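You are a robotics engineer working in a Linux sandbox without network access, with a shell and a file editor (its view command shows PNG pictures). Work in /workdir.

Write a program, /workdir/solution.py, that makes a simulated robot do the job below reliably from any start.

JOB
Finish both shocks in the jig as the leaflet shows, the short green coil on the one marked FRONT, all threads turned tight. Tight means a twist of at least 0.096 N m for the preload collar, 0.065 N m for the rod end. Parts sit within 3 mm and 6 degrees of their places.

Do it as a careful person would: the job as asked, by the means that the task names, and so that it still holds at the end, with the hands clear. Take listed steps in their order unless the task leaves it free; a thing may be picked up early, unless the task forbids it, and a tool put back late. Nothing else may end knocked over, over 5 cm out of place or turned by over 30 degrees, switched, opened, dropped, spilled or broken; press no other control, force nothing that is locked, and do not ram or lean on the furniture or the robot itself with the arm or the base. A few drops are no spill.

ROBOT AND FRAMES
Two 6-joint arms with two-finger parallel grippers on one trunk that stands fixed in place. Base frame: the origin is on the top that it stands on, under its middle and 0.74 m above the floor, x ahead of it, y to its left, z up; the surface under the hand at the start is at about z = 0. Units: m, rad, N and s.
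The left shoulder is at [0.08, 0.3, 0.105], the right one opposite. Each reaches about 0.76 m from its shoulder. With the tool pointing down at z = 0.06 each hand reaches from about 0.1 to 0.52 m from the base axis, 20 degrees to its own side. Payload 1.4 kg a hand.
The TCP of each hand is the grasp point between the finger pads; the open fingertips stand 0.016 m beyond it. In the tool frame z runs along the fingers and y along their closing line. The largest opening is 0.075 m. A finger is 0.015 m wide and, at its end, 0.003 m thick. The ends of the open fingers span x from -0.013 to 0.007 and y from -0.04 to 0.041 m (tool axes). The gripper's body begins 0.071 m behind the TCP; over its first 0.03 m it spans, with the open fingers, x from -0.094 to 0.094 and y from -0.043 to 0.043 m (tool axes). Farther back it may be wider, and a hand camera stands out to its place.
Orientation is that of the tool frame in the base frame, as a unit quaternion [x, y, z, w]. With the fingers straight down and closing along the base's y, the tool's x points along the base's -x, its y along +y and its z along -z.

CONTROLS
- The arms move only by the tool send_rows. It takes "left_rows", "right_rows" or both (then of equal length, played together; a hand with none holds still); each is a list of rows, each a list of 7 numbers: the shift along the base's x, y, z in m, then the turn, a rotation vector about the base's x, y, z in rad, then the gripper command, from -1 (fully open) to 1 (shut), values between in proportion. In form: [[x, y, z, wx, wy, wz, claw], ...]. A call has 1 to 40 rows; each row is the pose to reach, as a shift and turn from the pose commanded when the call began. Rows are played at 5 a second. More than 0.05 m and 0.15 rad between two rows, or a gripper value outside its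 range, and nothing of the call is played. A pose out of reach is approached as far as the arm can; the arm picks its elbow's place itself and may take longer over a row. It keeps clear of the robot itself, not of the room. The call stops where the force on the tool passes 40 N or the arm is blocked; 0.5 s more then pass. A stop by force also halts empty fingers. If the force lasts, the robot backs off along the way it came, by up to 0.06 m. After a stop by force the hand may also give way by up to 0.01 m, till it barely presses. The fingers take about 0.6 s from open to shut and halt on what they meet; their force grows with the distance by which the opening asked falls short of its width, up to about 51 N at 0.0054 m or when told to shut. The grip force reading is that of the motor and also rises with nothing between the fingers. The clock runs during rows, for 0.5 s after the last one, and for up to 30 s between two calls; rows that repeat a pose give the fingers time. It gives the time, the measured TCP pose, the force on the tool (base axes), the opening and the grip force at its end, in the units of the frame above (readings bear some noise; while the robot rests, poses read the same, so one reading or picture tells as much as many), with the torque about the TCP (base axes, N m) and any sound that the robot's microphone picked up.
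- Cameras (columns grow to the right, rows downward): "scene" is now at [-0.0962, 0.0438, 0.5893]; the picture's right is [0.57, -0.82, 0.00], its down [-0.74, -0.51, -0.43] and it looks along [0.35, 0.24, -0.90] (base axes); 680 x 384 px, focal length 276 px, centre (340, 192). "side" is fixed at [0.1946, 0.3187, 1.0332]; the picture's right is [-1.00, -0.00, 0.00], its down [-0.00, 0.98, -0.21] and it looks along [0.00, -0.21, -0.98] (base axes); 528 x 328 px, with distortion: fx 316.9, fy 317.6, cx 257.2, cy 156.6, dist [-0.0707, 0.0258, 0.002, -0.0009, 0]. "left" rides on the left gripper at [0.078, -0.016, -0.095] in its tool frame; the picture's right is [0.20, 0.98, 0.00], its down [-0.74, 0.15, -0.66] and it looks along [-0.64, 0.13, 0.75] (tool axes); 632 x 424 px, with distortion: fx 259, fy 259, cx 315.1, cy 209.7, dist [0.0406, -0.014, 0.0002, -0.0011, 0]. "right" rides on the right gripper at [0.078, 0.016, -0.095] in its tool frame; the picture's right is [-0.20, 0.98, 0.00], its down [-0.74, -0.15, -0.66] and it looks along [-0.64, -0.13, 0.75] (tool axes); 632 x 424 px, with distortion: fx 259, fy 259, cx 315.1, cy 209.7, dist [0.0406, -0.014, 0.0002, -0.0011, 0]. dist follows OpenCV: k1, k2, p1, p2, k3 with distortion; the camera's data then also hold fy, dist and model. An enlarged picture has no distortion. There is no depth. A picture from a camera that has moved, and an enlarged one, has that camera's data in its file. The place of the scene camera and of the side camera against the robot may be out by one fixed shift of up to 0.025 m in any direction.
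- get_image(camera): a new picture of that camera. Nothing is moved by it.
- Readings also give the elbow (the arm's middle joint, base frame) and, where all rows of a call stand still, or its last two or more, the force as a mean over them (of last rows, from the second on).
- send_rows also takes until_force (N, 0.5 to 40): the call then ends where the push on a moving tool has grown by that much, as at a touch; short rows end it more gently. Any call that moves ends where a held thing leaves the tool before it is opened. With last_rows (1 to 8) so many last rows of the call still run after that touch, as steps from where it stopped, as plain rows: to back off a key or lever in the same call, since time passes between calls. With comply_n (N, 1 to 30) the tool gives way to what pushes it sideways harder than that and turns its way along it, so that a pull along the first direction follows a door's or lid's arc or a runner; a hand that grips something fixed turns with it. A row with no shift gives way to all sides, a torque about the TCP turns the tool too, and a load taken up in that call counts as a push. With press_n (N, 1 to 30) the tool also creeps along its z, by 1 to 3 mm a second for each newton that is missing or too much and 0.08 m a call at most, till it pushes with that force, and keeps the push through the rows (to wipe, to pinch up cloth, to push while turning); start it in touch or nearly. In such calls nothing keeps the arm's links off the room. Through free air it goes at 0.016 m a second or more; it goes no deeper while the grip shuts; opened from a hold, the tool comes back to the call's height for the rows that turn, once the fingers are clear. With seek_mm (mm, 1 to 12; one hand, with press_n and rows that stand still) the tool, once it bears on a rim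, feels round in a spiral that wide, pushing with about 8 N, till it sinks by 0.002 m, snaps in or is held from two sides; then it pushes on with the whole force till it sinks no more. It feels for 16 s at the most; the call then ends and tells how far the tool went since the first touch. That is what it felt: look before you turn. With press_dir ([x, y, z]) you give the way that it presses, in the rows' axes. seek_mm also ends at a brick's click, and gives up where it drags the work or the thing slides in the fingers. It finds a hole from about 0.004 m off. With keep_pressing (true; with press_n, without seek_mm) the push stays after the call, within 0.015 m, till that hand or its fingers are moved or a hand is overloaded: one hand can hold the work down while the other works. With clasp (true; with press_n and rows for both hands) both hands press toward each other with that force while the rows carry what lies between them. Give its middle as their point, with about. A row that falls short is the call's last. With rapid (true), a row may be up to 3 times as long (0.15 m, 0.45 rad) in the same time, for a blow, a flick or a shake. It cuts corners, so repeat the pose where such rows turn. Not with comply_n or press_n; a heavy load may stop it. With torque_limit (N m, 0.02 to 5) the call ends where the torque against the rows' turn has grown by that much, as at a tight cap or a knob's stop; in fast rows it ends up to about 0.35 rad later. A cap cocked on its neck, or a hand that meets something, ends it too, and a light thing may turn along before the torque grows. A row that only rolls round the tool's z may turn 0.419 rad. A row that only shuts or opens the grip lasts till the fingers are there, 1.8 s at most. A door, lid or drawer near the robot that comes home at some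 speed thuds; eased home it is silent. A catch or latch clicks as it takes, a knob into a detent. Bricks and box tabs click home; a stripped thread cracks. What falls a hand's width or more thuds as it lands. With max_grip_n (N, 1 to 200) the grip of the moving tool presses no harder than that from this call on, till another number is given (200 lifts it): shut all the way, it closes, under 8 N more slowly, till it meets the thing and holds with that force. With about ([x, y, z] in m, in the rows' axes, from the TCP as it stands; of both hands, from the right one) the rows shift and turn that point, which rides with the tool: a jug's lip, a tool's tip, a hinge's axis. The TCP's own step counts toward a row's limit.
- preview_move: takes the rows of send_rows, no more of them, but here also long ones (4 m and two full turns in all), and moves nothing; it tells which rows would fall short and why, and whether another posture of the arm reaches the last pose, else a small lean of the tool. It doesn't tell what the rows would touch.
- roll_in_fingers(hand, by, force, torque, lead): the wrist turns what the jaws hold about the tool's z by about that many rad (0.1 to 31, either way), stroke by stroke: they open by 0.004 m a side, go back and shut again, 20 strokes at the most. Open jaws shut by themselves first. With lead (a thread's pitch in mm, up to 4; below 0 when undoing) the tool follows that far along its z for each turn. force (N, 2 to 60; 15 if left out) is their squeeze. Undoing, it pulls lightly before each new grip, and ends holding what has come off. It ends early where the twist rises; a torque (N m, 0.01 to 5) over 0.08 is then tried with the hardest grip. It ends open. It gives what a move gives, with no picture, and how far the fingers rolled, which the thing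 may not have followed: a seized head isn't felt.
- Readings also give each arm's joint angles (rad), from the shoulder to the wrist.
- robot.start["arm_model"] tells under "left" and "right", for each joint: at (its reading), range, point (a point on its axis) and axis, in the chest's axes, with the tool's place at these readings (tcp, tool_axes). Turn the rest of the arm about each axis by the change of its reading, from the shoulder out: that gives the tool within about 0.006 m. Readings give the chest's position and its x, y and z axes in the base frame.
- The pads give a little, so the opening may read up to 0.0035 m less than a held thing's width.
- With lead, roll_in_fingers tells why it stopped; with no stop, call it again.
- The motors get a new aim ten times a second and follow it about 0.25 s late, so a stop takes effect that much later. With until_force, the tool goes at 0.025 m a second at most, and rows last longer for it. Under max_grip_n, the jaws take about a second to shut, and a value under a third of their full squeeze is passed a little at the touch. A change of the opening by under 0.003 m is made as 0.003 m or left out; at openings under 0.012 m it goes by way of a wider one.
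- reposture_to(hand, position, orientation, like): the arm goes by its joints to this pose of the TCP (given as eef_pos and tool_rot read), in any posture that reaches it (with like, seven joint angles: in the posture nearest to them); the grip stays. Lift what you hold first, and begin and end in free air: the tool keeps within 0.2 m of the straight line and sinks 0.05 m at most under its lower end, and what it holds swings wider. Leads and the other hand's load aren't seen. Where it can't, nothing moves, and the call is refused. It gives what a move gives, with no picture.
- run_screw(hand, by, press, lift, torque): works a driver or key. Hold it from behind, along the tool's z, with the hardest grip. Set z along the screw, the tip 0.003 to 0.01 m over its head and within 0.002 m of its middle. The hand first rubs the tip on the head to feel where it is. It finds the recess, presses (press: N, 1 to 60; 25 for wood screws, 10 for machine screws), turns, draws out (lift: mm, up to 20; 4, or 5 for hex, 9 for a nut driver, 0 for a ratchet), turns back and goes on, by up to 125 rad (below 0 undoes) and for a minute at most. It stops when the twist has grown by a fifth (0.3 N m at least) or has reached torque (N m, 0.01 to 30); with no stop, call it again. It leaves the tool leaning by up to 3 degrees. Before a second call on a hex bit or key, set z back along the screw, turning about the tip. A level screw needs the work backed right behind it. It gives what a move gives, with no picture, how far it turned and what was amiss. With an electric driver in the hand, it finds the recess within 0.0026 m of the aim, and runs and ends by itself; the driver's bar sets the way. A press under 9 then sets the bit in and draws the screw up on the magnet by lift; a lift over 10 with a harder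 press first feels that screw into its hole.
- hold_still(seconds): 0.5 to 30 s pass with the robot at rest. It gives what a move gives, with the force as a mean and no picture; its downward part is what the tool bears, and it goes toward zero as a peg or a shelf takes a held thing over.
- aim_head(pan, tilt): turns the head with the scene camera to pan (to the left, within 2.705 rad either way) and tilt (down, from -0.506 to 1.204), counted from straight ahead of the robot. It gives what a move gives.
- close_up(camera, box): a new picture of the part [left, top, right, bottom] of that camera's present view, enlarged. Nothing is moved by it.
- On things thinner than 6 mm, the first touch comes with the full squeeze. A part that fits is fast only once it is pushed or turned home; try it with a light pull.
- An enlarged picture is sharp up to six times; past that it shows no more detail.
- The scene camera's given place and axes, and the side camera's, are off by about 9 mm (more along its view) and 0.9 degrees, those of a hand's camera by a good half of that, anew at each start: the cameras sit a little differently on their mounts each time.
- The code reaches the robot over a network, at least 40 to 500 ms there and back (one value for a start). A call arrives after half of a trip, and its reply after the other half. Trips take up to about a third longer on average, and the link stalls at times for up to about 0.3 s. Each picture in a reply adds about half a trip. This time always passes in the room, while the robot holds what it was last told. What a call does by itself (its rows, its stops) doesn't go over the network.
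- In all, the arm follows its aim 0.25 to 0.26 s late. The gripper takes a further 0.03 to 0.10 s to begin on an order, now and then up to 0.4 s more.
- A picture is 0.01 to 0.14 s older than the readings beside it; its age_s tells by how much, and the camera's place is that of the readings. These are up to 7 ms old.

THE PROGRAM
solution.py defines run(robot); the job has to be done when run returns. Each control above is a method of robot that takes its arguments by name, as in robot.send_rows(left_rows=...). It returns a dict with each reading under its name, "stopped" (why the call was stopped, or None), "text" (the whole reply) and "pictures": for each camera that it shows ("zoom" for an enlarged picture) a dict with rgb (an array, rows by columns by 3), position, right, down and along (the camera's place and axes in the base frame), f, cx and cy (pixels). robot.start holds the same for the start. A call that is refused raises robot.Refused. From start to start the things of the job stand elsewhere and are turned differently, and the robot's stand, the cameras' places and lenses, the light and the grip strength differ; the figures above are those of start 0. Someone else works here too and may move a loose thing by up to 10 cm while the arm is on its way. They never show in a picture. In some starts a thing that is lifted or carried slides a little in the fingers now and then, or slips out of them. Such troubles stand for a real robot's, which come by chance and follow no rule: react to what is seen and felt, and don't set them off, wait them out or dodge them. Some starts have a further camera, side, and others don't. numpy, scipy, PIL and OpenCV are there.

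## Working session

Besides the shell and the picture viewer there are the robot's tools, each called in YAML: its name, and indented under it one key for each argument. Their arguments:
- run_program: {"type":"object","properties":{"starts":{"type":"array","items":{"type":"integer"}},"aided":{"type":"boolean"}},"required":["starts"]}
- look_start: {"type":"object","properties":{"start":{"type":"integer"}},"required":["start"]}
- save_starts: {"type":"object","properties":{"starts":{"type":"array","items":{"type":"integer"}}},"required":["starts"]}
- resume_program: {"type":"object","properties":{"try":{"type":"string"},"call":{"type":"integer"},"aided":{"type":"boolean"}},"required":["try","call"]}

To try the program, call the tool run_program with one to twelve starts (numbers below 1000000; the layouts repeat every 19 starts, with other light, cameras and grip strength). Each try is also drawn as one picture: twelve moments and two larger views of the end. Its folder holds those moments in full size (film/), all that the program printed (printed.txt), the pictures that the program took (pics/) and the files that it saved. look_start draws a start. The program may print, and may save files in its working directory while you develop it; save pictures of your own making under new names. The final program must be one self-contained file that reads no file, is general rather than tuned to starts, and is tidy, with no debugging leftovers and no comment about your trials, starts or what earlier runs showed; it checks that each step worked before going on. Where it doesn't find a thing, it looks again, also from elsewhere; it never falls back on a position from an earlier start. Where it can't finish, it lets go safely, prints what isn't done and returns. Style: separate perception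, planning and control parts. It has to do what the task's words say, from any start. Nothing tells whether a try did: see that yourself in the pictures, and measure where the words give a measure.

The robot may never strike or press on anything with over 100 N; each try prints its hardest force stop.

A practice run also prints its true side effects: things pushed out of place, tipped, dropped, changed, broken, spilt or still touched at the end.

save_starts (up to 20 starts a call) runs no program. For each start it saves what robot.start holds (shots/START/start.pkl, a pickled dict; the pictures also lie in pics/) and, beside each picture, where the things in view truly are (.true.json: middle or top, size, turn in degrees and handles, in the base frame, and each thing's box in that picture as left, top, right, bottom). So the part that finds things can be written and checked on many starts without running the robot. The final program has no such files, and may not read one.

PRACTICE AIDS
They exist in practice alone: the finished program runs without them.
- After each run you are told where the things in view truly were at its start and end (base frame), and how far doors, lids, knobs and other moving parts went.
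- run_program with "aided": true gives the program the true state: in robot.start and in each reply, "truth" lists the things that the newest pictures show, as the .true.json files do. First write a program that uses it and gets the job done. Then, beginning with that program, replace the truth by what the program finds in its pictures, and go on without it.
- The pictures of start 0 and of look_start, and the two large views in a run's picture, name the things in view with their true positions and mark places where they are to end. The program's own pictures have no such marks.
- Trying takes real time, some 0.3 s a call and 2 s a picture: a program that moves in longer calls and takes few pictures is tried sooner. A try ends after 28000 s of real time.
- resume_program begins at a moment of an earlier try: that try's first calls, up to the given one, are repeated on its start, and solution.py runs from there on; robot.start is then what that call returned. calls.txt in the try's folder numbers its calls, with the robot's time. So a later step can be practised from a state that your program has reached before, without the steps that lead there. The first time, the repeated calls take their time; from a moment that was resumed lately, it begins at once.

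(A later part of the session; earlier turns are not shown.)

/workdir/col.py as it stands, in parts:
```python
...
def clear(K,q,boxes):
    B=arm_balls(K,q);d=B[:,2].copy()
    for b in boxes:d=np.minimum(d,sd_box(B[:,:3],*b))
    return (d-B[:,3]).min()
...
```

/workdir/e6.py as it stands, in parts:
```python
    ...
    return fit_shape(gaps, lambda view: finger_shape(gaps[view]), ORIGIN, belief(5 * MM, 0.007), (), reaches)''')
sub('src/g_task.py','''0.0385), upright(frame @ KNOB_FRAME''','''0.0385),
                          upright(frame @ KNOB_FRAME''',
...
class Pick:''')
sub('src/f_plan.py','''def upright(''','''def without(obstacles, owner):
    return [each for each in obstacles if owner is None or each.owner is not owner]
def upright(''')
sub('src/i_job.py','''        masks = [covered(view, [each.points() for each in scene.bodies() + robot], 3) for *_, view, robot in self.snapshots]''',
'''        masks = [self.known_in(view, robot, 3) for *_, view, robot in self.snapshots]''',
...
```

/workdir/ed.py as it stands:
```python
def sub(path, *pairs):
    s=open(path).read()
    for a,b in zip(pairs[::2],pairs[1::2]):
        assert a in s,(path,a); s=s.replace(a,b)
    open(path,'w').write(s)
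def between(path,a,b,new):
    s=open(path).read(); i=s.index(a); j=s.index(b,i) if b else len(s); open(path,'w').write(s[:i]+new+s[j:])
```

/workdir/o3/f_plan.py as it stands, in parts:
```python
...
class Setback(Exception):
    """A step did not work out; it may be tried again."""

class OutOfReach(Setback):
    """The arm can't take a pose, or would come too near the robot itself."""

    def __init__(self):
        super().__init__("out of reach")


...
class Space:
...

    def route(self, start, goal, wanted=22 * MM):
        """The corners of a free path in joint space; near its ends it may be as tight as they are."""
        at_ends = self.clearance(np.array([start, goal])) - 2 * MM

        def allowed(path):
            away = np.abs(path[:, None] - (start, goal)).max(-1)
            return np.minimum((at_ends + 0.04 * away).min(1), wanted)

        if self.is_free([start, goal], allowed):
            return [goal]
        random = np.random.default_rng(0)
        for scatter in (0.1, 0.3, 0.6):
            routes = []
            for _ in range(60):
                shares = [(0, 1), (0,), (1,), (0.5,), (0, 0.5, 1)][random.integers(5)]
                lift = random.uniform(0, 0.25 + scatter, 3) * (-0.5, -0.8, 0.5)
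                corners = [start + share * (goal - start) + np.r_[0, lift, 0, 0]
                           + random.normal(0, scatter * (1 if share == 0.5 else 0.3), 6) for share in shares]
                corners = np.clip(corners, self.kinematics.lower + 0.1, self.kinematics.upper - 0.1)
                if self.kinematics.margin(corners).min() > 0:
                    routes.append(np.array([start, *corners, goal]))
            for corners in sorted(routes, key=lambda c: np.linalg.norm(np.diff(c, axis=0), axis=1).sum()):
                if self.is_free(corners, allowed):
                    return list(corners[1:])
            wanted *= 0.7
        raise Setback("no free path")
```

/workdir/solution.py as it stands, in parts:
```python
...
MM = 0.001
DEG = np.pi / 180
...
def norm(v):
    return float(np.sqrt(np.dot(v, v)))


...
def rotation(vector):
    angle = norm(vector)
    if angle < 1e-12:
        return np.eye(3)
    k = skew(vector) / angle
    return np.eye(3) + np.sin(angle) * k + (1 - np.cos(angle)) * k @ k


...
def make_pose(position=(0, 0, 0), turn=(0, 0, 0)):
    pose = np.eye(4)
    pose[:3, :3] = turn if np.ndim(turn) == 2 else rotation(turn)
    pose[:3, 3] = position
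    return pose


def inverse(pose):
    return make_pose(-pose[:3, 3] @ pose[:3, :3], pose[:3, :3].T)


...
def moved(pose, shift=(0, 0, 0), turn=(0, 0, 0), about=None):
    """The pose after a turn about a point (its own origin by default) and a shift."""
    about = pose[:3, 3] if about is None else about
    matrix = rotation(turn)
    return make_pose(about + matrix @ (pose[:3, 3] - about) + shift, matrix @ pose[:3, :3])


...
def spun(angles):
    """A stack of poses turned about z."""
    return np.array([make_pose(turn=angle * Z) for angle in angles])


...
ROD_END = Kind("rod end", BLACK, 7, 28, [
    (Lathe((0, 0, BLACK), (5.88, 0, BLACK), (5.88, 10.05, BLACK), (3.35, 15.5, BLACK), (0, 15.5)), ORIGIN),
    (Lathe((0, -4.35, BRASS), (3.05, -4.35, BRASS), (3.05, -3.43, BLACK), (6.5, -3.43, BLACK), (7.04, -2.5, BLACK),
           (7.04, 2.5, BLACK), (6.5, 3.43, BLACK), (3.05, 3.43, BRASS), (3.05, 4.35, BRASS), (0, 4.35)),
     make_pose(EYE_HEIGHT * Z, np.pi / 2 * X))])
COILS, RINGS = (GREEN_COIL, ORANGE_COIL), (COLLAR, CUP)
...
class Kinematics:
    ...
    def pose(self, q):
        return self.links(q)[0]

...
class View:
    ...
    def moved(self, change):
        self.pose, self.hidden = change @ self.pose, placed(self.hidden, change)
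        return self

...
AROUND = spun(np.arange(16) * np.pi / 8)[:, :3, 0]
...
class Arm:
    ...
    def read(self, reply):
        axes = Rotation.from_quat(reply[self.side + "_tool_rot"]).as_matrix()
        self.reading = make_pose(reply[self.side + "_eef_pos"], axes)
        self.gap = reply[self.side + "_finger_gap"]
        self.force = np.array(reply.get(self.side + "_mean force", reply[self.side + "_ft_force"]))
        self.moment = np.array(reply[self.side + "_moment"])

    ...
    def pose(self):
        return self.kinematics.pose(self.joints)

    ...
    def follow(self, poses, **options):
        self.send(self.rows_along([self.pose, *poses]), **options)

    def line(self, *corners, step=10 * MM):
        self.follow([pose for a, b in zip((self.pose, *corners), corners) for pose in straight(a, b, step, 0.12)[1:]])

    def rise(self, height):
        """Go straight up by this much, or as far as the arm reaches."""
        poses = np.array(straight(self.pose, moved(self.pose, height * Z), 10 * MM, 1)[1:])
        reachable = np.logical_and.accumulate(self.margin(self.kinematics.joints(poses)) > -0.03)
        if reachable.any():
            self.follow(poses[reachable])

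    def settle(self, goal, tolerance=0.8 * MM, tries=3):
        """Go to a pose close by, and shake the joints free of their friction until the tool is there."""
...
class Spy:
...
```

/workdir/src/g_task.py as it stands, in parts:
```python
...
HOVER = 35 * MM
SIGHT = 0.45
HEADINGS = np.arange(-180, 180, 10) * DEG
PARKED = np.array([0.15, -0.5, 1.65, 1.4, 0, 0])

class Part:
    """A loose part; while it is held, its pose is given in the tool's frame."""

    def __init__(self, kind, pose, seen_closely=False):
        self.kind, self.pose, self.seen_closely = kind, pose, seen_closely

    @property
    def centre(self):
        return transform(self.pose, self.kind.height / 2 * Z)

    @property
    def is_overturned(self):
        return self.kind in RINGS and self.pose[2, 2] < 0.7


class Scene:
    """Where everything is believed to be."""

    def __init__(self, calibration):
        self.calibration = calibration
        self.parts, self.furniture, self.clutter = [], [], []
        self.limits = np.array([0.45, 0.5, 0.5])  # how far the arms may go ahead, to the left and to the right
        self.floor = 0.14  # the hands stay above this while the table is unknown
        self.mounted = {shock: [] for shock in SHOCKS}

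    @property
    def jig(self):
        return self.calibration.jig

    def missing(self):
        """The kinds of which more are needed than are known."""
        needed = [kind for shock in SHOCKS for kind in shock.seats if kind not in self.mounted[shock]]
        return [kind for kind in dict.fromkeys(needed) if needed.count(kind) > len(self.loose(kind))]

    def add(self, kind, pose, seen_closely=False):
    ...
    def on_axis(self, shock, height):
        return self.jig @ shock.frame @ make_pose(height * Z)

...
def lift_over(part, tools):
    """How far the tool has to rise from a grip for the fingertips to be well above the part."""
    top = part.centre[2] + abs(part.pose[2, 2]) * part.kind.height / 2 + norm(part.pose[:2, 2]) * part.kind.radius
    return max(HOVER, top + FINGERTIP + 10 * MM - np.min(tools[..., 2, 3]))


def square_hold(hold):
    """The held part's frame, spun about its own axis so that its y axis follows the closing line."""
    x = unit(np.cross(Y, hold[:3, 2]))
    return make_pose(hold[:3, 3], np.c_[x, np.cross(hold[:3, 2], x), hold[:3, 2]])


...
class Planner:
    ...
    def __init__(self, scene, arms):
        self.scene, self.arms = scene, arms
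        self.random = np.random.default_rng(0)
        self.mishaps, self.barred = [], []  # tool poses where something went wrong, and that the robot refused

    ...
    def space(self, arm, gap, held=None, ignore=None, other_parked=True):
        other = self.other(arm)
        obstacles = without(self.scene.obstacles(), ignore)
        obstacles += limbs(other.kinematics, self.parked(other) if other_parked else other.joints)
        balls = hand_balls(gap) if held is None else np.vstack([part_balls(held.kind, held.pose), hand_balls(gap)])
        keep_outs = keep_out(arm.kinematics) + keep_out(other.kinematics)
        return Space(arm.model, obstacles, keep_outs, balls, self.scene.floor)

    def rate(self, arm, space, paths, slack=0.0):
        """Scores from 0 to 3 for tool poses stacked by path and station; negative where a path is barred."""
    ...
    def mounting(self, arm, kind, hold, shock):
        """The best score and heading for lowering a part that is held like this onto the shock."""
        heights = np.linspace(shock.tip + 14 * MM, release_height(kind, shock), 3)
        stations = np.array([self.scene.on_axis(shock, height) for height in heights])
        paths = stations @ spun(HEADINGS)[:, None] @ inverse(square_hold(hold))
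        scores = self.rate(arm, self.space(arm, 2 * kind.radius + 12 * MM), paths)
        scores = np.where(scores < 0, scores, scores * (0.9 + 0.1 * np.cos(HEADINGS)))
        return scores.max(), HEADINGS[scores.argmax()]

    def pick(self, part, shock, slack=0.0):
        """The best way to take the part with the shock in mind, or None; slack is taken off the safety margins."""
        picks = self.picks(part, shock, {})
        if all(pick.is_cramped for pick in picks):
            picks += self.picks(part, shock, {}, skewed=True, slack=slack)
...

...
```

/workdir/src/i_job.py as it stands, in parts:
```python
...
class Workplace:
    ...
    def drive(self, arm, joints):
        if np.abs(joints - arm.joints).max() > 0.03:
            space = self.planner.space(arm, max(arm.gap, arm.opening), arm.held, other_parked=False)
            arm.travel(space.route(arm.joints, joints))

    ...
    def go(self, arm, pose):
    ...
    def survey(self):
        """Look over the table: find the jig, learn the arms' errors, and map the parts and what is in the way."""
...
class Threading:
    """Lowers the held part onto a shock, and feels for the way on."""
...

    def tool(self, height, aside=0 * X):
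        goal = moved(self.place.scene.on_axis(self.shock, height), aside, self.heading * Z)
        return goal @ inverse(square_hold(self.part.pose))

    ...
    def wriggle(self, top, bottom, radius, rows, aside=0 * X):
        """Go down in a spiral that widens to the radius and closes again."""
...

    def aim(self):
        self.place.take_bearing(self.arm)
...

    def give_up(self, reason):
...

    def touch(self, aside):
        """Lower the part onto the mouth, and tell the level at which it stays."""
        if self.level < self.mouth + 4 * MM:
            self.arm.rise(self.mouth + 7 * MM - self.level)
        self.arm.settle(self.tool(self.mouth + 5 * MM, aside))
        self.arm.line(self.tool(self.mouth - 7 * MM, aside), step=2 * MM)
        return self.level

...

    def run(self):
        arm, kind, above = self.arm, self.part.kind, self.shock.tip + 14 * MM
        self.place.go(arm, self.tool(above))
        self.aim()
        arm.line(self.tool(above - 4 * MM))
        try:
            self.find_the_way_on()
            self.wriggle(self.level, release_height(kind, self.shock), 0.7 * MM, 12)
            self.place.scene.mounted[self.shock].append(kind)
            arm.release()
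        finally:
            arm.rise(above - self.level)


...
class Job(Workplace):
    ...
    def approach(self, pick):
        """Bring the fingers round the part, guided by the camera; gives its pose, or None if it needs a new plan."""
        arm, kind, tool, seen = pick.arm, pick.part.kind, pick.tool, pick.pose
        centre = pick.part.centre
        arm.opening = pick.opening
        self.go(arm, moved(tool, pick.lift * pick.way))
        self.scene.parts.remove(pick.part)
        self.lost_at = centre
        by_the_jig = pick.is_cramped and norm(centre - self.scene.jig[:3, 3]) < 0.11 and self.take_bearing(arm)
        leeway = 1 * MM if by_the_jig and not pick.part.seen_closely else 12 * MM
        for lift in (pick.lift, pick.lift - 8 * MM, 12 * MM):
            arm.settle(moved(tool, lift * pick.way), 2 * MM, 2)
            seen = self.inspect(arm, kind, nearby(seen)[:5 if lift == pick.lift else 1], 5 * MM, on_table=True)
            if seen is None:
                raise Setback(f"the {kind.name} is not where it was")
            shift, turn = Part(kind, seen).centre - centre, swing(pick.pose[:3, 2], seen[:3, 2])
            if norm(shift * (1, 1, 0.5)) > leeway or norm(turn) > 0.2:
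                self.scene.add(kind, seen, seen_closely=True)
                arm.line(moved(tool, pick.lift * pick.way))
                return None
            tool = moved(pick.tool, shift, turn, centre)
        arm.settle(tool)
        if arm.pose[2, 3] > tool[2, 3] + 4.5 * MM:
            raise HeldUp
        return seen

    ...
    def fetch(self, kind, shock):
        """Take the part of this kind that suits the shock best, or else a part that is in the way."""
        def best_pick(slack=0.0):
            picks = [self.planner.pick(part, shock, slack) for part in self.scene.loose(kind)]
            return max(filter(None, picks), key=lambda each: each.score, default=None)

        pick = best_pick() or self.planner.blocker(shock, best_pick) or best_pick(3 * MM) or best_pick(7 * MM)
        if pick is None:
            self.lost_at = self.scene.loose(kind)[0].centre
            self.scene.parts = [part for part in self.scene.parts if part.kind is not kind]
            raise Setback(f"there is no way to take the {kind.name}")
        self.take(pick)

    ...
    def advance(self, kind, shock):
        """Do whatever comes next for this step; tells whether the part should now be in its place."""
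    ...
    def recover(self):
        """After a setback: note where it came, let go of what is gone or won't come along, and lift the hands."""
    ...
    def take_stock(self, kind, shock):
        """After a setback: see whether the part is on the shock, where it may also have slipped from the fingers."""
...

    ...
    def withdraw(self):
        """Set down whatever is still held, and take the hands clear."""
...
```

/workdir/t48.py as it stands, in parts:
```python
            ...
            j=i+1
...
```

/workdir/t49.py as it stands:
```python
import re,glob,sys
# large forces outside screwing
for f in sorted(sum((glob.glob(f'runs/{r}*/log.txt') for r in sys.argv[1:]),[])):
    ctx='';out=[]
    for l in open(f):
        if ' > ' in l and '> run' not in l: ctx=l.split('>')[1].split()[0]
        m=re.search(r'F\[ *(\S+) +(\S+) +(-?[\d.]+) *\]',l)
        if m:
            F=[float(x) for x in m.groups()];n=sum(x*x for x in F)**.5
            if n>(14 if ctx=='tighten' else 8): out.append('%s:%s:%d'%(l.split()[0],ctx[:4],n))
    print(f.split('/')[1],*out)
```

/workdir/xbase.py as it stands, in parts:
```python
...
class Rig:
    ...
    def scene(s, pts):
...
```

View /workdir/v/a.png

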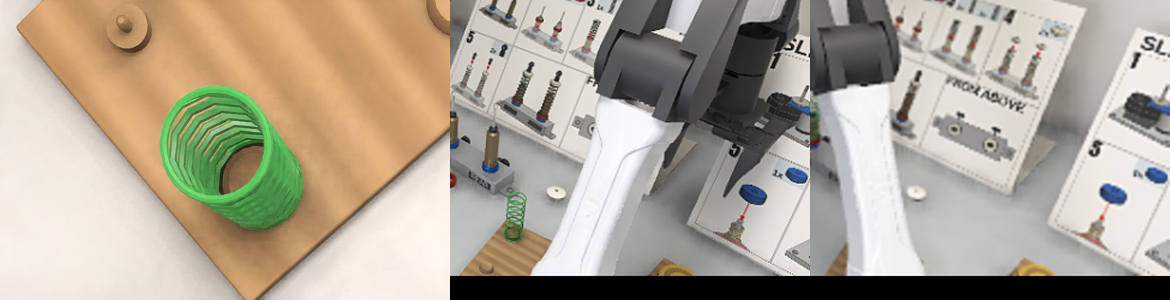

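```bash
cd /workdir && mkdir -p o4 && cp src/*.py o4/
python - <<'E'
exec(open('ed.py').read())
sub('src/f_plan.py','''class OutOfReach(Setback):
    """The arm can't take a pose, or would come too near the robot itself."""

    def __init__(self):
        super().__init__("out of reach")
''','''class OutOfReach(Setback):
    """The arm can't take a pose, finds no way to it, or would come too near the robot itself."""

    def __init__(self, reason="out of reach"):
        super().__init__(reason)
''','''def route(self, start, goal, wanted=22 * MM):''','''def route(self, start, goal, random, wanted=22 * MM):''',
'''        random = np.random.default_rng(0)
        for scatter''','''        for scatter''','''raise Setback("no free path")''','''raise OutOfReach("no free path")''')
sub('src/i_job.py','space.route(arm.joints, joints))','space.route(arm.joints, joints, self.planner.random))',
'''        arm, kind, tool, seen = pick.arm, pick.part.kind, pick.tool, pick.pose
''','''        arm, kind, tool, way, seen = pick.arm, pick.part.kind, pick.tool, pick.way, pick.pose
''','''        self.go(arm, moved(tool, pick.lift * pick.way))''','''        self.go(arm, moved(tool, pick.lift * way))''',
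'arm.settle(moved(tool, lift * pick.way)','arm.settle(moved(tool, lift * way)','arm.line(moved(tool, pick.lift * pick.way))','arm.line(moved(tool, pick.lift * way))',
'''            tool = moved(pick.tool, shift, turn, centre)
''','''            tool = moved(pick.tool, shift, turn, centre)
            way = rotation(turn) @ pick.way if kind in COILS else way
''','''            self.scene.parts = [part for part in self.scene.parts if part.kind is not kind]
''','''            self.scene.parts = [part for part in self.scene.parts if part.kind is not kind]
            self.planner.barred.clear()
''')
sub('src/g_task.py','''    top = part.centre[2] + abs(part.pose[2, 2]) * part.kind.height / 2 + norm(part.pose[:2, 2]) * part.kind.radius
''','''    top = part.centre[2] + abs(part.pose[2, 2]) * 0.6 * part.kind.height + norm(part.pose[:2, 2]) * part.kind.radius
''')
E
cat > x14.py <<'E'
def lateral(t, name):
    arm = t.arm; side = rotation(t.heading * Z) @ Y
    def aside(): return ((arm.pose @ t.part.pose - t.place.scene.on_axis(t.shock, 0))[:3, 3]) * (1, 1, 0)
    for amp in (7, 11):
        here = aside(); out = [(0, round((t.level - t.mouth) * 1000, 1))]
        for s in (1, -1, 0):
            arm.line(t.tool(t.mouth - 7 * MM, here + s * amp * MM * side), step=3 * MM)
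            out.append((round(float((aside() - here) @ side * 1000), 1), round((t.level - t.mouth) * 1000, 1)))
        print(name, amp, ' '.join('%.1f/%.1f' % o for o in out))
_ftw = Threading.find_the_way_on
def ftw(t):
    arm = t.arm; _ftw(t)
    H = t.part.pose; print(arm.side, 'th%d' % (np.arctan2(-H[0, 2], -H[2, 2]) / DEG))
    lateral(t, 'on')
    hole = ((arm.pose @ t.part.pose - t.place.scene.on_axis(t.shock, 0))[:3, 3]) * (1, 1, 0)
    t.touch(hole + 4 * MM * rotation(t.heading * Z) @ X); lateral(t, 'rim')
    arm.rise(t.mouth + 7 * MM - t.level); _ftw(t)
    hole = ((arm.pose @ t.part.pose - t.place.scene.on_axis(t.shock, 0))[:3, 3]) * (1, 1, 0)
    h0 = t.heading; out = []; space = t.place.planner.space(arm, 25 * MM)
    for a in (8, 16, 30, 45):
        hs = np.linspace(t.heading, h0 - a * DEG, 6); P = []
        for t.heading in hs: P.append(t.tool(t.mouth - 7 * MM, hole))
        if t.place.planner.rate(arm, space, np.array(P)[None], 3 * MM)[0] < 0: t.heading = hs[0]; break
        arm.follow(P); l0 = t.level
        arm.follow([t.tool(l0 + 11 * MM, hole)] * 2); l1 = t.level
        out.append('%d: %.1f>%.1f' % (a, (l0 - t.mouth) * 1000, (l1 - t.mouth) * 1000))
        if l1 - l0 < 2 * MM: break
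        t.heading = h0; t.touch(hole); t.wriggle(t.mouth - 7 * MM, t.mouth - 10 * MM, 3 * MM, 24, hole)
    print('twist', *out)
Threading.find_the_way_on = ftw
def run(robot):
    job = Job(Spy(robot)); job.survey()
    for shock in SHOCKS:
        for _ in range(8):
            try:
                if ROD_END not in job.scene.mounted[shock]: job.advance(ROD_END, shock)
            except Setback as e: print('setback', str(e)[:60]); job.recover(); job.take_stock(ROD_END, shock)
    job.withdraw()
E
./mk.sh xtruth.py xjob.py x14.py; python -c "import ast;ast.parse(open('solution.py').read())"
```

```text
(no output)
```

run_program:
  starts: [76,77,78,83]

```text
start 76: the program crashed; ended at 409 s after 254 calls; force stops 0; side effects: sj end front is still touched; picture: runs/043_start76/film.png
truly, at the start (base frame, m): short green coil middle [0.362, -0.037, 0.042], turned -96.0 degrees; spring cup middle [0.166, 0.072, 0.006], turned 87.0 degrees; long orange coil middle [0.313, 0.446, 0.042], turned 141.0 degrees; spring cup middle [0.191, 0.021, 0.006], turned -13.0 degrees; preload collar middle [0.163, -0.058, 0.005], turned -114.0 degrees; rod end middle [0.06, -0.124, 0.006], turned -133.0 degrees; preload collar middle [0.371, 0.381, 0.009], turned -68.0 degrees; rod end middle [0.399, 0.063, 0.006], turned -108.0 degrees; peg board middle [0.328, 0.315, 0.01], turned -81.0 degrees; stripped gear middle [0.309, -0.235, 0.02], turned -90.0 degrees; leaflet middle [0.529, -0.4, 0.133], turned -90.0 degrees; gear board middle [0.265, -0.235, 0.011], turned -90.0 degrees; leaflet middle [0.556, 0.183, 0.133], turned -85.0 degrees; new gear middle [0.221, -0.235, 0.02], turned -90.0 degrees; mug middle [0.57, 0.5, 0.048], turned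 130.0 degrees; peg board middle [0.322, -0.06, 0.01], turned -96.0 degrees
truly, at the end (base frame, m): short green coil middle [0.362, -0.037, 0.042], turned -96.0 degrees; spring cup middle [0.166, 0.072, 0.006], turned 87.0 degrees; long orange coil middle [0.313, 0.446, 0.042], turned 141.0 degrees; spring cup middle [0.191, 0.021, 0.006], turned -13.0 degrees; preload collar middle [0.163, -0.058, 0.005], turned -114.0 degrees; rod end middle [0.305, 0.068, 0.152], turned 178.0 degrees; preload collar middle [0.371, 0.381, 0.009], turned -68.0 degrees; rod end middle [0.305, 0.152, 0.136], turned -148.0 degrees; peg board middle [0.322, -0.06, 0.01], turned -96.0 degrees; peg board middle [0.328, 0.315, 0.01], turned -81.0 degrees; leaflet middle [0.556, 0.183, 0.133], turned -85.0 degrees; stripped gear middle [0.309, -0.235, 0.02], turned -90.0 degrees; gear board middle [0.265, -0.235, 0.011], turned -90.0 degrees; new gear middle [0.221, -0.235, 0.02], turned -90.0 degrees; mug middle [0.57, 0.5, 0.048], turned 130.0 degrees
on 7 0.0/-4.8 1.8/-4.4 -1.0/-4.8 1.2/-4.5
on 11 0.0/-4.5 1.4/-4.4 -2.3/-4.8 0.2/-4.5
setback the hand is held up
Traceback (most recent call last):
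  File "solution.py", line 2486, in run
    if ROD_END not in job.scene.mounted[shock]: job.advance(ROD_END, shock)
                                                ~~~~~~~~~~~^^^^^^^^^^^^^^^^
  File "solution.py", line 2263, in advance
    Threading(self, arm, shock, heading).run()
    ~~~~~~~~~~~~~~~~~~~~~~~~~~~~~~~~~~~~~~~~^^
  File "solution.py", line 2426, in g
    try: r = f(*a, **k)
             ~^^^^^^^^^
  File "solution.py", line 2063, in run
    self.find_the_way_on()
    ~~~~~~~~~~~~~~~~~~~~^^
  File "solution.py", line 2466, in ftw
    t.touch(hole + 4 * MM * rotation(t.heading * Z) @ X); lateral(t, 'rim')
    ~~~~~~~^^^^^^^^^^^^^^^^^^^^^^^^^^^^^^^^^^^^^^^^^^^^^
  File "solution.py", line 2032, in touch
    self.arm.settle(self.tool(self.mouth + 5 * MM, aside))
    ~~~~~~~~~~~~~~~^^^^^^^^^^^^^^^^^^^^^^^^^^^^^^^^^^^^^^^
  File "solution.py", line 2426, in g
    try: r = f(*a, **k)
             ~^^^^^^^^^
  File "solution.py", line 1754, in settle
    raise HeldUp
<run_path>.HeldUp: the hand is held up

During handling of the above exception, another exception occurred:

Traceback (most recent call last):
  File "solution.py", line 2487, in run
    except Setback as e: print('setback', str(e)[:60]); job.recover(); job.take_stock(ROD_END, shock)
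                                                        ~~~~~~~~~~~^^
  File "solution.py", line 2426, in g
    try: r = f(*a, **k)
             ~^^^^^^^^^
  File "solution.py", line 2300, in recover
    arm.rise(30 * MM)
    ~~~~~~~~^^^^^^^^^
  File "solution.py", line 1738, in rise
    self.follow(poses[reachable])
    ~~~~~~~~~~~^^^^^^^^^^^^^^^^^^
  File "solution.py", line 2426, in g
    try: r = f(*a, **k)
             ~^^^^^^^^^
  File "solution.py", line 1728, in follow
    self.send(self.rows_along([self.pose, *poses]), **options)
    ~~~~~~~~~^^^^^^^^^^^^^^^^^^^^^^^^^^^^^^^^^^^^^^^^^^^^^^^^^
  File "solution.py", line 1690, in send
    self.check(reply)
    ~~~~~~~~~~^^^^^^^
  File "solution.py", line 1698, in check
    raise Setback(reply["stopped"] or "the hand is caught on something")
<run_path>.Setback: the hand is caught on something

start 77: the program ran to its end; ended at 492 s after 283 calls; force stops 0; side effects: none; picture: runs/043_start77/film.png
truly, at the start (base frame, m): short green coil middle [0.377, -0.14, 0.042], turned -88.0 degrees; spring cup middle [0.195, -0.195, 0.006], turned 68.0 degrees; long orange coil middle [0.23, 0.157, 0.05], turned -105.0 degrees; spring cup middle [0.301, -0.079, 0.013], turned -127.0 degrees; preload collar middle [0.359, 0.075, 0.005], turned 161.0 degrees; rod end middle [0.254, -0.021, 0.006], turned 89.0 degrees; preload collar middle [0.203, 0.018, 0.005], turned -18.0 degrees; rod end middle [0.364, 0.125, 0.006], turned -104.0 degrees; stripped gear middle [0.309, -0.335, 0.02], turned -90.0 degrees; gear board middle [0.265, -0.335, 0.011], turned -90.0 degrees; peg board middle [0.34, -0.168, 0.01], turned -88.0 degrees; new gear middle [0.221, -0.335, 0.02], turned -90.0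 degrees; mug middle [0.57, 0.4, 0.048], turned 130.0 degrees; leaflet middle [0.529, -0.5, 0.133], turned -90.0 degrees; leaflet middle [0.536, 0.049, 0.133], turned -94.0 degrees; peg board middle [0.187, 0.14, 0.01], turned -105.0 degrees
truly, at the end (base frame, m): short green coil middle [0.377, -0.14, 0.042], turned -88.0 degrees; spring cup middle [0.195, -0.195, 0.006], turned 68.0 degrees; long orange coil middle [0.23, 0.157, 0.05], turned -105.0 degrees; spring cup middle [0.301, -0.079, 0.013], turned -127.0 degrees; preload collar middle [0.359, 0.075, 0.005], turned 161.0 degrees; rod end middle [0.305, -0.032, 0.152], turned -169.0 degrees; preload collar middle [0.203, 0.018, 0.005], turned -18.0 degrees; rod end middle [0.305, 0.052, 0.136], turned -29.0 degrees; stripped gear middle [0.309, -0.335, 0.02], turned -90.0 degrees; new gear middle [0.221, -0.335, 0.02], turned -90.0 degrees; gear board middle [0.265, -0.335, 0.011], turned -90.0 degrees; peg board middle [0.34, -0.168, 0.01], turned -88.0 degrees; peg board middle [0.187, 0.14, 0.01], turned -105.0 degrees; leaflet middle [0.529, -0.5, 0.133], turned -90.0 degrees; mug middle [0.57, 0.4, 0.048], turned 130.0 degrees; leaflet middle [0.536, 0.049, 0.133], turned -94.0 degrees
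left th-63
on 7 0.0/-1.1 0.6/-0.6 -0.2/-1.6 0.1/-1.0
on 11 0.0/-1.0 0.4/-0.6 -0.3/-2.0 -0.0/-1.4
rim 7 0.0/0.8 1.3/-1.2 0.8/-1.6 0.6/-1.3
rim 11 0.0/-1.3 0.5/-0.6 0.3/-2.1 0.2/-1.4
twist 8: -1.4>-0.3
right th-60
on 7 0.0/-0.4 0.2/-0.5 -0.7/-0.3 -0.5/-0.5
on 11 0.0/-0.5 0.6/-0.5 -0.6/-0.4 0.4/-0.6
rim 7 0.0/1.8 0.7/1.3 -0.6/-0.1 -0.3/-0.1
rim 11 0.0/-0.1 -0.2/-0.3 -1.0/-0.2 -0.3/-0.2
twist 8: 0.4>0.8

start 78: the program ran to its end; ended at 502 s after 297 calls; force stops 0; side effects: none; picture: runs/043_start78/film.png
truly, at the start (base frame, m): short green coil middle [0.252, -0.039, 0.026], turned 162.0 degrees; spring cup middle [0.253, 0.159, 0.009], turned -144.0 degrees; long orange coil middle [0.26, 0.386, 0.042], turned -141.0 degrees; spring cup middle [0.052, 0.067, 0.006], turned 66.0 degrees; preload collar middle [0.33, -0.179, 0.005], turned 10.0 degrees; rod end middle [0.352, -0.17, 0.006], turned 3.0 degrees; preload collar middle [0.172, -0.008, 0.005], turned 87.0 degrees; rod end middle [0.334, -0.09, 0.006], turned 63.0 degrees; stripped gear middle [0.259, -0.285, 0.02], turned -90.0 degrees; leaflet middle [0.497, 0.076, 0.133], turned -84.0 degrees; peg board middle [0.235, 0.238, 0.01], turned -90.0 degrees; gear board middle [0.215, -0.285, 0.011], turned -90.0 degrees; peg board middle [0.22, -0.122, 0.01], turned -85.0 degrees; leaflet middle [0.483, -0.45, 0.133], turned -91.0 degrees; new gear middle [0.171, -0.285, 0.02], turned -90.0 degrees; mug middle [0.52, 0.45, 0.048], turned 130.0 degrees
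truly, at the end (base frame, m): short green coil middle [0.252, -0.039, 0.026], turned 162.0 degrees; spring cup middle [0.253, 0.159, 0.009], turned -144.0 degrees; long orange coil middle [0.26, 0.386, 0.042], turned -141.0 degrees; spring cup middle [0.052, 0.067, 0.006], turned 66.0 degrees; preload collar middle [0.326, -0.179, 0.005], turned 11.0 degrees; rod end middle [0.255, 0.018, 0.152], turned -158.0 degrees; preload collar middle [0.172, -0.008, 0.005], turned 87.0 degrees; stripped gear middle [0.259, -0.285, 0.02], turned -90.0 degrees; gear board middle [0.215, -0.285, 0.011], turned -90.0 degrees; new gear middle [0.171, -0.285, 0.02], turned -90.0 degrees; peg board middle [0.235, 0.238, 0.01], turned -90.0 degrees; leaflet middle [0.483, -0.45, 0.133], turned -91.0 degrees; peg board middle [0.22, -0.122, 0.01], turned -85.0 degrees; mug middle [0.52, 0.45, 0.048], turned 130.0 degrees; scrap tray middle [0.282, -0.62, 0.012], turned -90.0 degrees; leaflet middle [0.497, 0.076, 0.133], turned -84.0 degrees
setback the rod end is not where it was
right th-59
on 7 0.0/-0.2 -0.1/-0.3 -0.1/0.1 0.1/-0.3
on 11 0.0/-0.3 0.3/-0.4 -0.6/0.4 -0.2/-0.2
rim 7 0.0/2.1 0.7/1.8 -1.3/0.1 -0.9/-0.5
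rim 11 0.0/-0.5 -0.4/-0.7 -0.6/-0.3 -0.4/-0.4
twist 8: 0.2>1.0
right th-59
on 7 0.0/-1.8 -0.2/-1.9 -0.5/-1.6 -1.2/-2.0
on 11 0.0/-2.0 0.2/-2.2 -0.6/-1.5 -0.2/-2.0
rim 7 0.0/0.1 -0.2/-2.2 -0.4/-1.5 -0.3/-1.8
rim 11 0.0/-1.8 -0.2/-2.0 -1.1/-1.5 -0.8/-1.7
setback the hand is held up
right th-52
on 7 0.0/-1.5 0.3/-1.8 -0.3/-1.3 -0.3/-1.2
on 11 0.0/-1.2 0.4/-1.5 -0.5/-1.0 -0.0/-1.3
rim 7 0.0/-0.6 -0.3/-1.6 -0.7/-1.0 -0.2/-1.5
rim 11 0.0/-1.5 -0.1/-1.4 -0.5/-1.1 -0.3/-1.4
twist 8: -0.7>-0.1

start 83: the program ran to its end; ended at 473 s after 285 calls; force stops 0; side effects: none; picture: runs/043_start83/film.png
truly, at the start (base frame, m): short green coil middle [0.316, -0.135, 0.042], turned -99.0 degrees; spring cup middle [0.237, -0.136, 0.017], turned 179.0 degrees; long orange coil middle [0.223, 0.166, 0.05], turned -119.0 degrees; spring cup middle [0.153, -0.056, 0.006], turned 157.0 degrees; preload collar middle [0.143, -0.143, 0.005], turned 51.0 degrees; rod end middle [0.216, -0.27, 0.006], turned 16.0 degrees; preload collar middle [0.355, 0.149, 0.005], turned -34.0 degrees; rod end middle [0.281, 0.277, 0.006], turned 0.0 degrees; stripped gear middle [0.309, -0.335, 0.02], turned -90.0 degrees; gear board middle [0.265, -0.335, 0.011], turned -90.0 degrees; new gear middle [0.221, -0.335, 0.02], turned -90.0 degrees; mug middle [0.57, 0.4, 0.048], turned 130.0 degrees; peg board middle [0.274, -0.155, 0.01], turned -99.0 degrees; leaflet middle [0.529, -0.5, 0.133], turned -90.0 degrees; peg board middle [0.177, 0.161, 0.01], turned -119.0 degrees; leaflet middle [0.535, 0.02, 0.133], turned -100.0 degrees
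truly, at the end (base frame, m): short green coil middle [0.316, -0.135, 0.042], turned -99.0 degrees; spring cup middle [0.237, -0.136, 0.017], turned 179.0 degrees; long orange coil middle [0.223, 0.166, 0.05], turned -119.0 degrees; spring cup middle [0.153, -0.056, 0.006], turned 157.0 degrees; preload collar middle [0.143, -0.143, 0.005], turned 51.0 degrees; rod end middle [0.305, 0.052, 0.136], turned 93.0 degrees; preload collar middle [0.355, 0.149, 0.005], turned -34.0 degrees; rod end middle [0.305, -0.032, 0.152], turned -168.0 degrees; stripped gear middle [0.309, -0.335, 0.02], turned -90.0 degrees; new gear middle [0.221, -0.335, 0.02], turned -90.0 degrees; gear board middle [0.265, -0.335, 0.011], turned -90.0 degrees; peg board middle [0.274, -0.155, 0.01], turned -99.0 degrees; peg board middle [0.177, 0.161, 0.01], turned -119.0 degrees; leaflet middle [0.529, -0.5, 0.133], turned -90.0 degrees; mug middle [0.57, 0.4, 0.048], turned 130.0 degrees; scrap tray middle [0.332, -0.67, 0.012], turned -90.0 degrees
right th94
on 7 0.0/-4.0 1.2/-4.1 -1.7/-3.9 0.7/-4.1
on 11 0.0/-4.1 0.8/-3.8 -3.0/-4.3 -0.4/-4.3
setback the hand is held up
right th93
on 7 0.0/-4.1 2.2/-3.9 -1.5/-4.1 1.0/-4.3
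on 11 0.0/-4.3 1.4/-4.3 -2.8/-4.2 0.1/-4.4
setback the hand is held up
right th89
on 7 0.0/-3.8 1.3/-3.5 -1.2/-3.9 0.4/-4.1
on 11 0.0/-4.1 1.0/-3.5 -2.1/-3.7 0.2/-4.1
rim 7 0.0/-0.9 6.0/-5.4 2.6/-7.2 4.2/-6.7
rim 11 0.0/-6.7 9.7/-7.8 -1.1/-7.4 0.5/-5.2
twist 8: -4.1>-3.0
right th-59
on 7 0.0/-1.3 0.1/-0.9 -0.3/-0.9 -0.2/-1.1
on 11 0.0/-1.1 0.0/-1.0 -1.1/-0.9 -0.3/-1.2
rim 7 0.0/1.0 0.4/0.6 -1.0/-1.1 -0.9/-1.2
rim 11 0.0/-1.2 0.1/-1.3 -0.8/-1.0 -0.6/-1.2
twist 8: -1.1>-0.7
```

```bash
cd /workdir
python - <<'E'
exec(open('ed.py').read())
between('src/i_job.py','    def touch(self, aside):','    def run(self):\n        arm, kind, above','''    @property
    def has_sunk(self):
        return self.level < self.mouth - 4 * MM

    def takes_thread(self, aside):
        """Give the part a small twist, and tell whether it then holds against a light pull."""
        self.arm.follow([self.tool(self.mouth - 8 * MM, aside, -twist) for twist in np.linspace(0, FIRST_TWIST, 7)])
        level = self.level
        self.arm.follow([self.tool(level + 13 * MM, aside, -FIRST_TWIST)] * 2)
        holds = self.level < level + 3 * MM
        self.heading -= holds * FIRST_TWIST
        return holds

    def find_the_way_on(self):
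        for aside in (0 * X, *3.5 * MM * AROUND[[8, 0, 4, 12]]):
            self.arm.settle(self.tool(self.mouth + 7 * MM), 2 * MM, 2)
            self.aim()
            self.arm.settle(self.tool(self.mouth + 5 * MM, aside))
            self.arm.line(self.tool(self.mouth - 7 * MM, aside), step=2 * MM)
            for radius in (3 * MM, 5.5 * MM):
                if not self.has_sunk:
                    self.wriggle(self.mouth - 7 * MM, self.mouth - 10 * MM, radius, 24, aside)
            if self.takes_thread(aside) if self.part.kind is ROD_END else self.has_sunk:
                return
            self.arm.rise(max(self.mouth + 7 * MM - self.level, 1 * MM))
        self.give_up("does not go on")

''')
sub('src/i_job.py','''    def tool(self, height, aside=0 * X):
        goal = moved(self.place.scene.on_axis(self.shock, height), aside, self.heading * Z)''','''    def tool(self, height, aside=0 * X, twist=0.0):
        goal = moved(self.place.scene.on_axis(self.shock, height), aside, (self.heading + twist) * Z)''')
sub('src/g_task.py','''SIGHT = 0.45
''','''SIGHT = 0.45
FIRST_TWIST = 12 * DEG
''','''        paths = stations @ spun(HEADINGS)[:, None] @ inverse(square_hold(hold))
''','''        stations[-1] = stations[-1] @ make_pose(turn=-FIRST_TWIST * (kind is ROD_END) * Z)
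        paths = stations @ spun(HEADINGS)[:, None] @ inverse(square_hold(hold))
''')
E
cat ed.py; grep -n -B3 -A45 "def give_up" src/i_job.py | head -70; ./mk.sh xtruth.py xjob.py x7.py; python -c "import ast;ast.parse(open('solution.py').read())"
```

```text
def sub(path, *pairs):
    s=open(path).read()
    for a,b in zip(pairs[::2],pairs[1::2]):
        assert a in s,(path,a); s=s.replace(a,b)
    open(path,'w').write(s)
def between(path,a,b,new):
    s=open(path).read(); i=s.index(a); j=s.index(b,i) if b else len(s); open(path,'w').write(s[:i]+new+s[j:])
242-        if not self.place.check_hold(self.arm):
243-            self.give_up("can't be made out in the fingers")
244-
245:    def give_up(self, reason):
246-        self.arm.pick.direct = False
247-        raise Setback(f"the {self.part.kind.name} {reason}")
248-
249-    @property
250-    def has_sunk(self):
251-        return self.level < self.mouth - 4 * MM
252-
253-    def takes_thread(self, aside):
254-        """Give the part a small twist, and tell whether it then holds against a light pull."""
255-        self.arm.follow([self.tool(self.mouth - 8 * MM, aside, -twist) for twist in np.linspace(0, FIRST_TWIST, 7)])
256-        level = self.level
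257-        self.arm.follow([self.tool(level + 13 * MM, aside, -FIRST_TWIST)] * 2)
258-        holds = self.level < level + 3 * MM
259-        self.heading -= holds * FIRST_TWIST
260-        return holds
261-
262-    def find_the_way_on(self):
263-        for aside in (0 * X, *3.5 * MM * AROUND[[8, 0, 4, 12]]):
264-            self.arm.settle(self.tool(self.mouth + 7 * MM), 2 * MM, 2)
265-            self.aim()
266-            self.arm.settle(self.tool(self.mouth + 5 * MM, aside))
267-            self.arm.line(self.tool(self.mouth - 7 * MM, aside), step=2 * MM)
268-            for radius in (3 * MM, 5.5 * MM):
269-                if not self.has_sunk:
270-                    self.wriggle(self.mouth - 7 * MM, self.mouth - 10 * MM, radius, 24, aside)
271-            if self.takes_thread(aside) if self.part.kind is ROD_END else self.has_sunk:
272-                return
273-            self.arm.rise(max(self.mouth + 7 * MM - self.level, 1 * MM))
274-        self.give_up("does not go on")
275-
276-    def run(self):
277-        arm, kind, above = self.arm, self.part.kind, self.shock.tip + 14 * MM
278-        self.place.go(arm, self.tool(above))
279-        self.aim()
280-        arm.line(self.tool(above - 4 * MM))
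281-        try:
282-            self.find_the_way_on()
283-            self.wriggle(self.level, release_height(kind, self.shock), 0.7 * MM, 12)
284-            self.place.scene.mounted[self.shock].append(kind)
285-            arm.release()
286-        finally:
287-            arm.rise(above - self.level)
288-
289-
290-class Screwing:
```

```bash
cd /workdir && grep -n -A8 "^def straight" src/a_geometry.py && python - <<'E'
exec(open('ed.py').read())
s=open('src/i_job.py').read()
if 'max(self.mouth + 7 * MM - self.level, 1 * MM)' in s: sub('src/i_job.py','max(self.mouth + 7 * MM - self.level, 1 * MM)','self.mouth + 7 * MM - self.level')
E
./mk.sh xtruth.py xjob.py x7.py; python -c "import ast;ast.parse(open('solution.py').read())"; grep -c takes_thread solution.py
```

```text
82:def straight(start, goal, shift, turn):
83-    """Poses from start to goal, in equal steps of at most that shift and turn."""
84-    change = difference(goal, start)
85-    count = 1 + int(max(norm(change[:3]) / shift, norm(change[3:]) / turn))
86-    return [moved(start, *(share * change).reshape(2, 3)) for share in np.linspace(0, 1, count + 1)]
87-
88-
89-def spun(angles):
90-    """A stack of poses turned about z."""
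2
```

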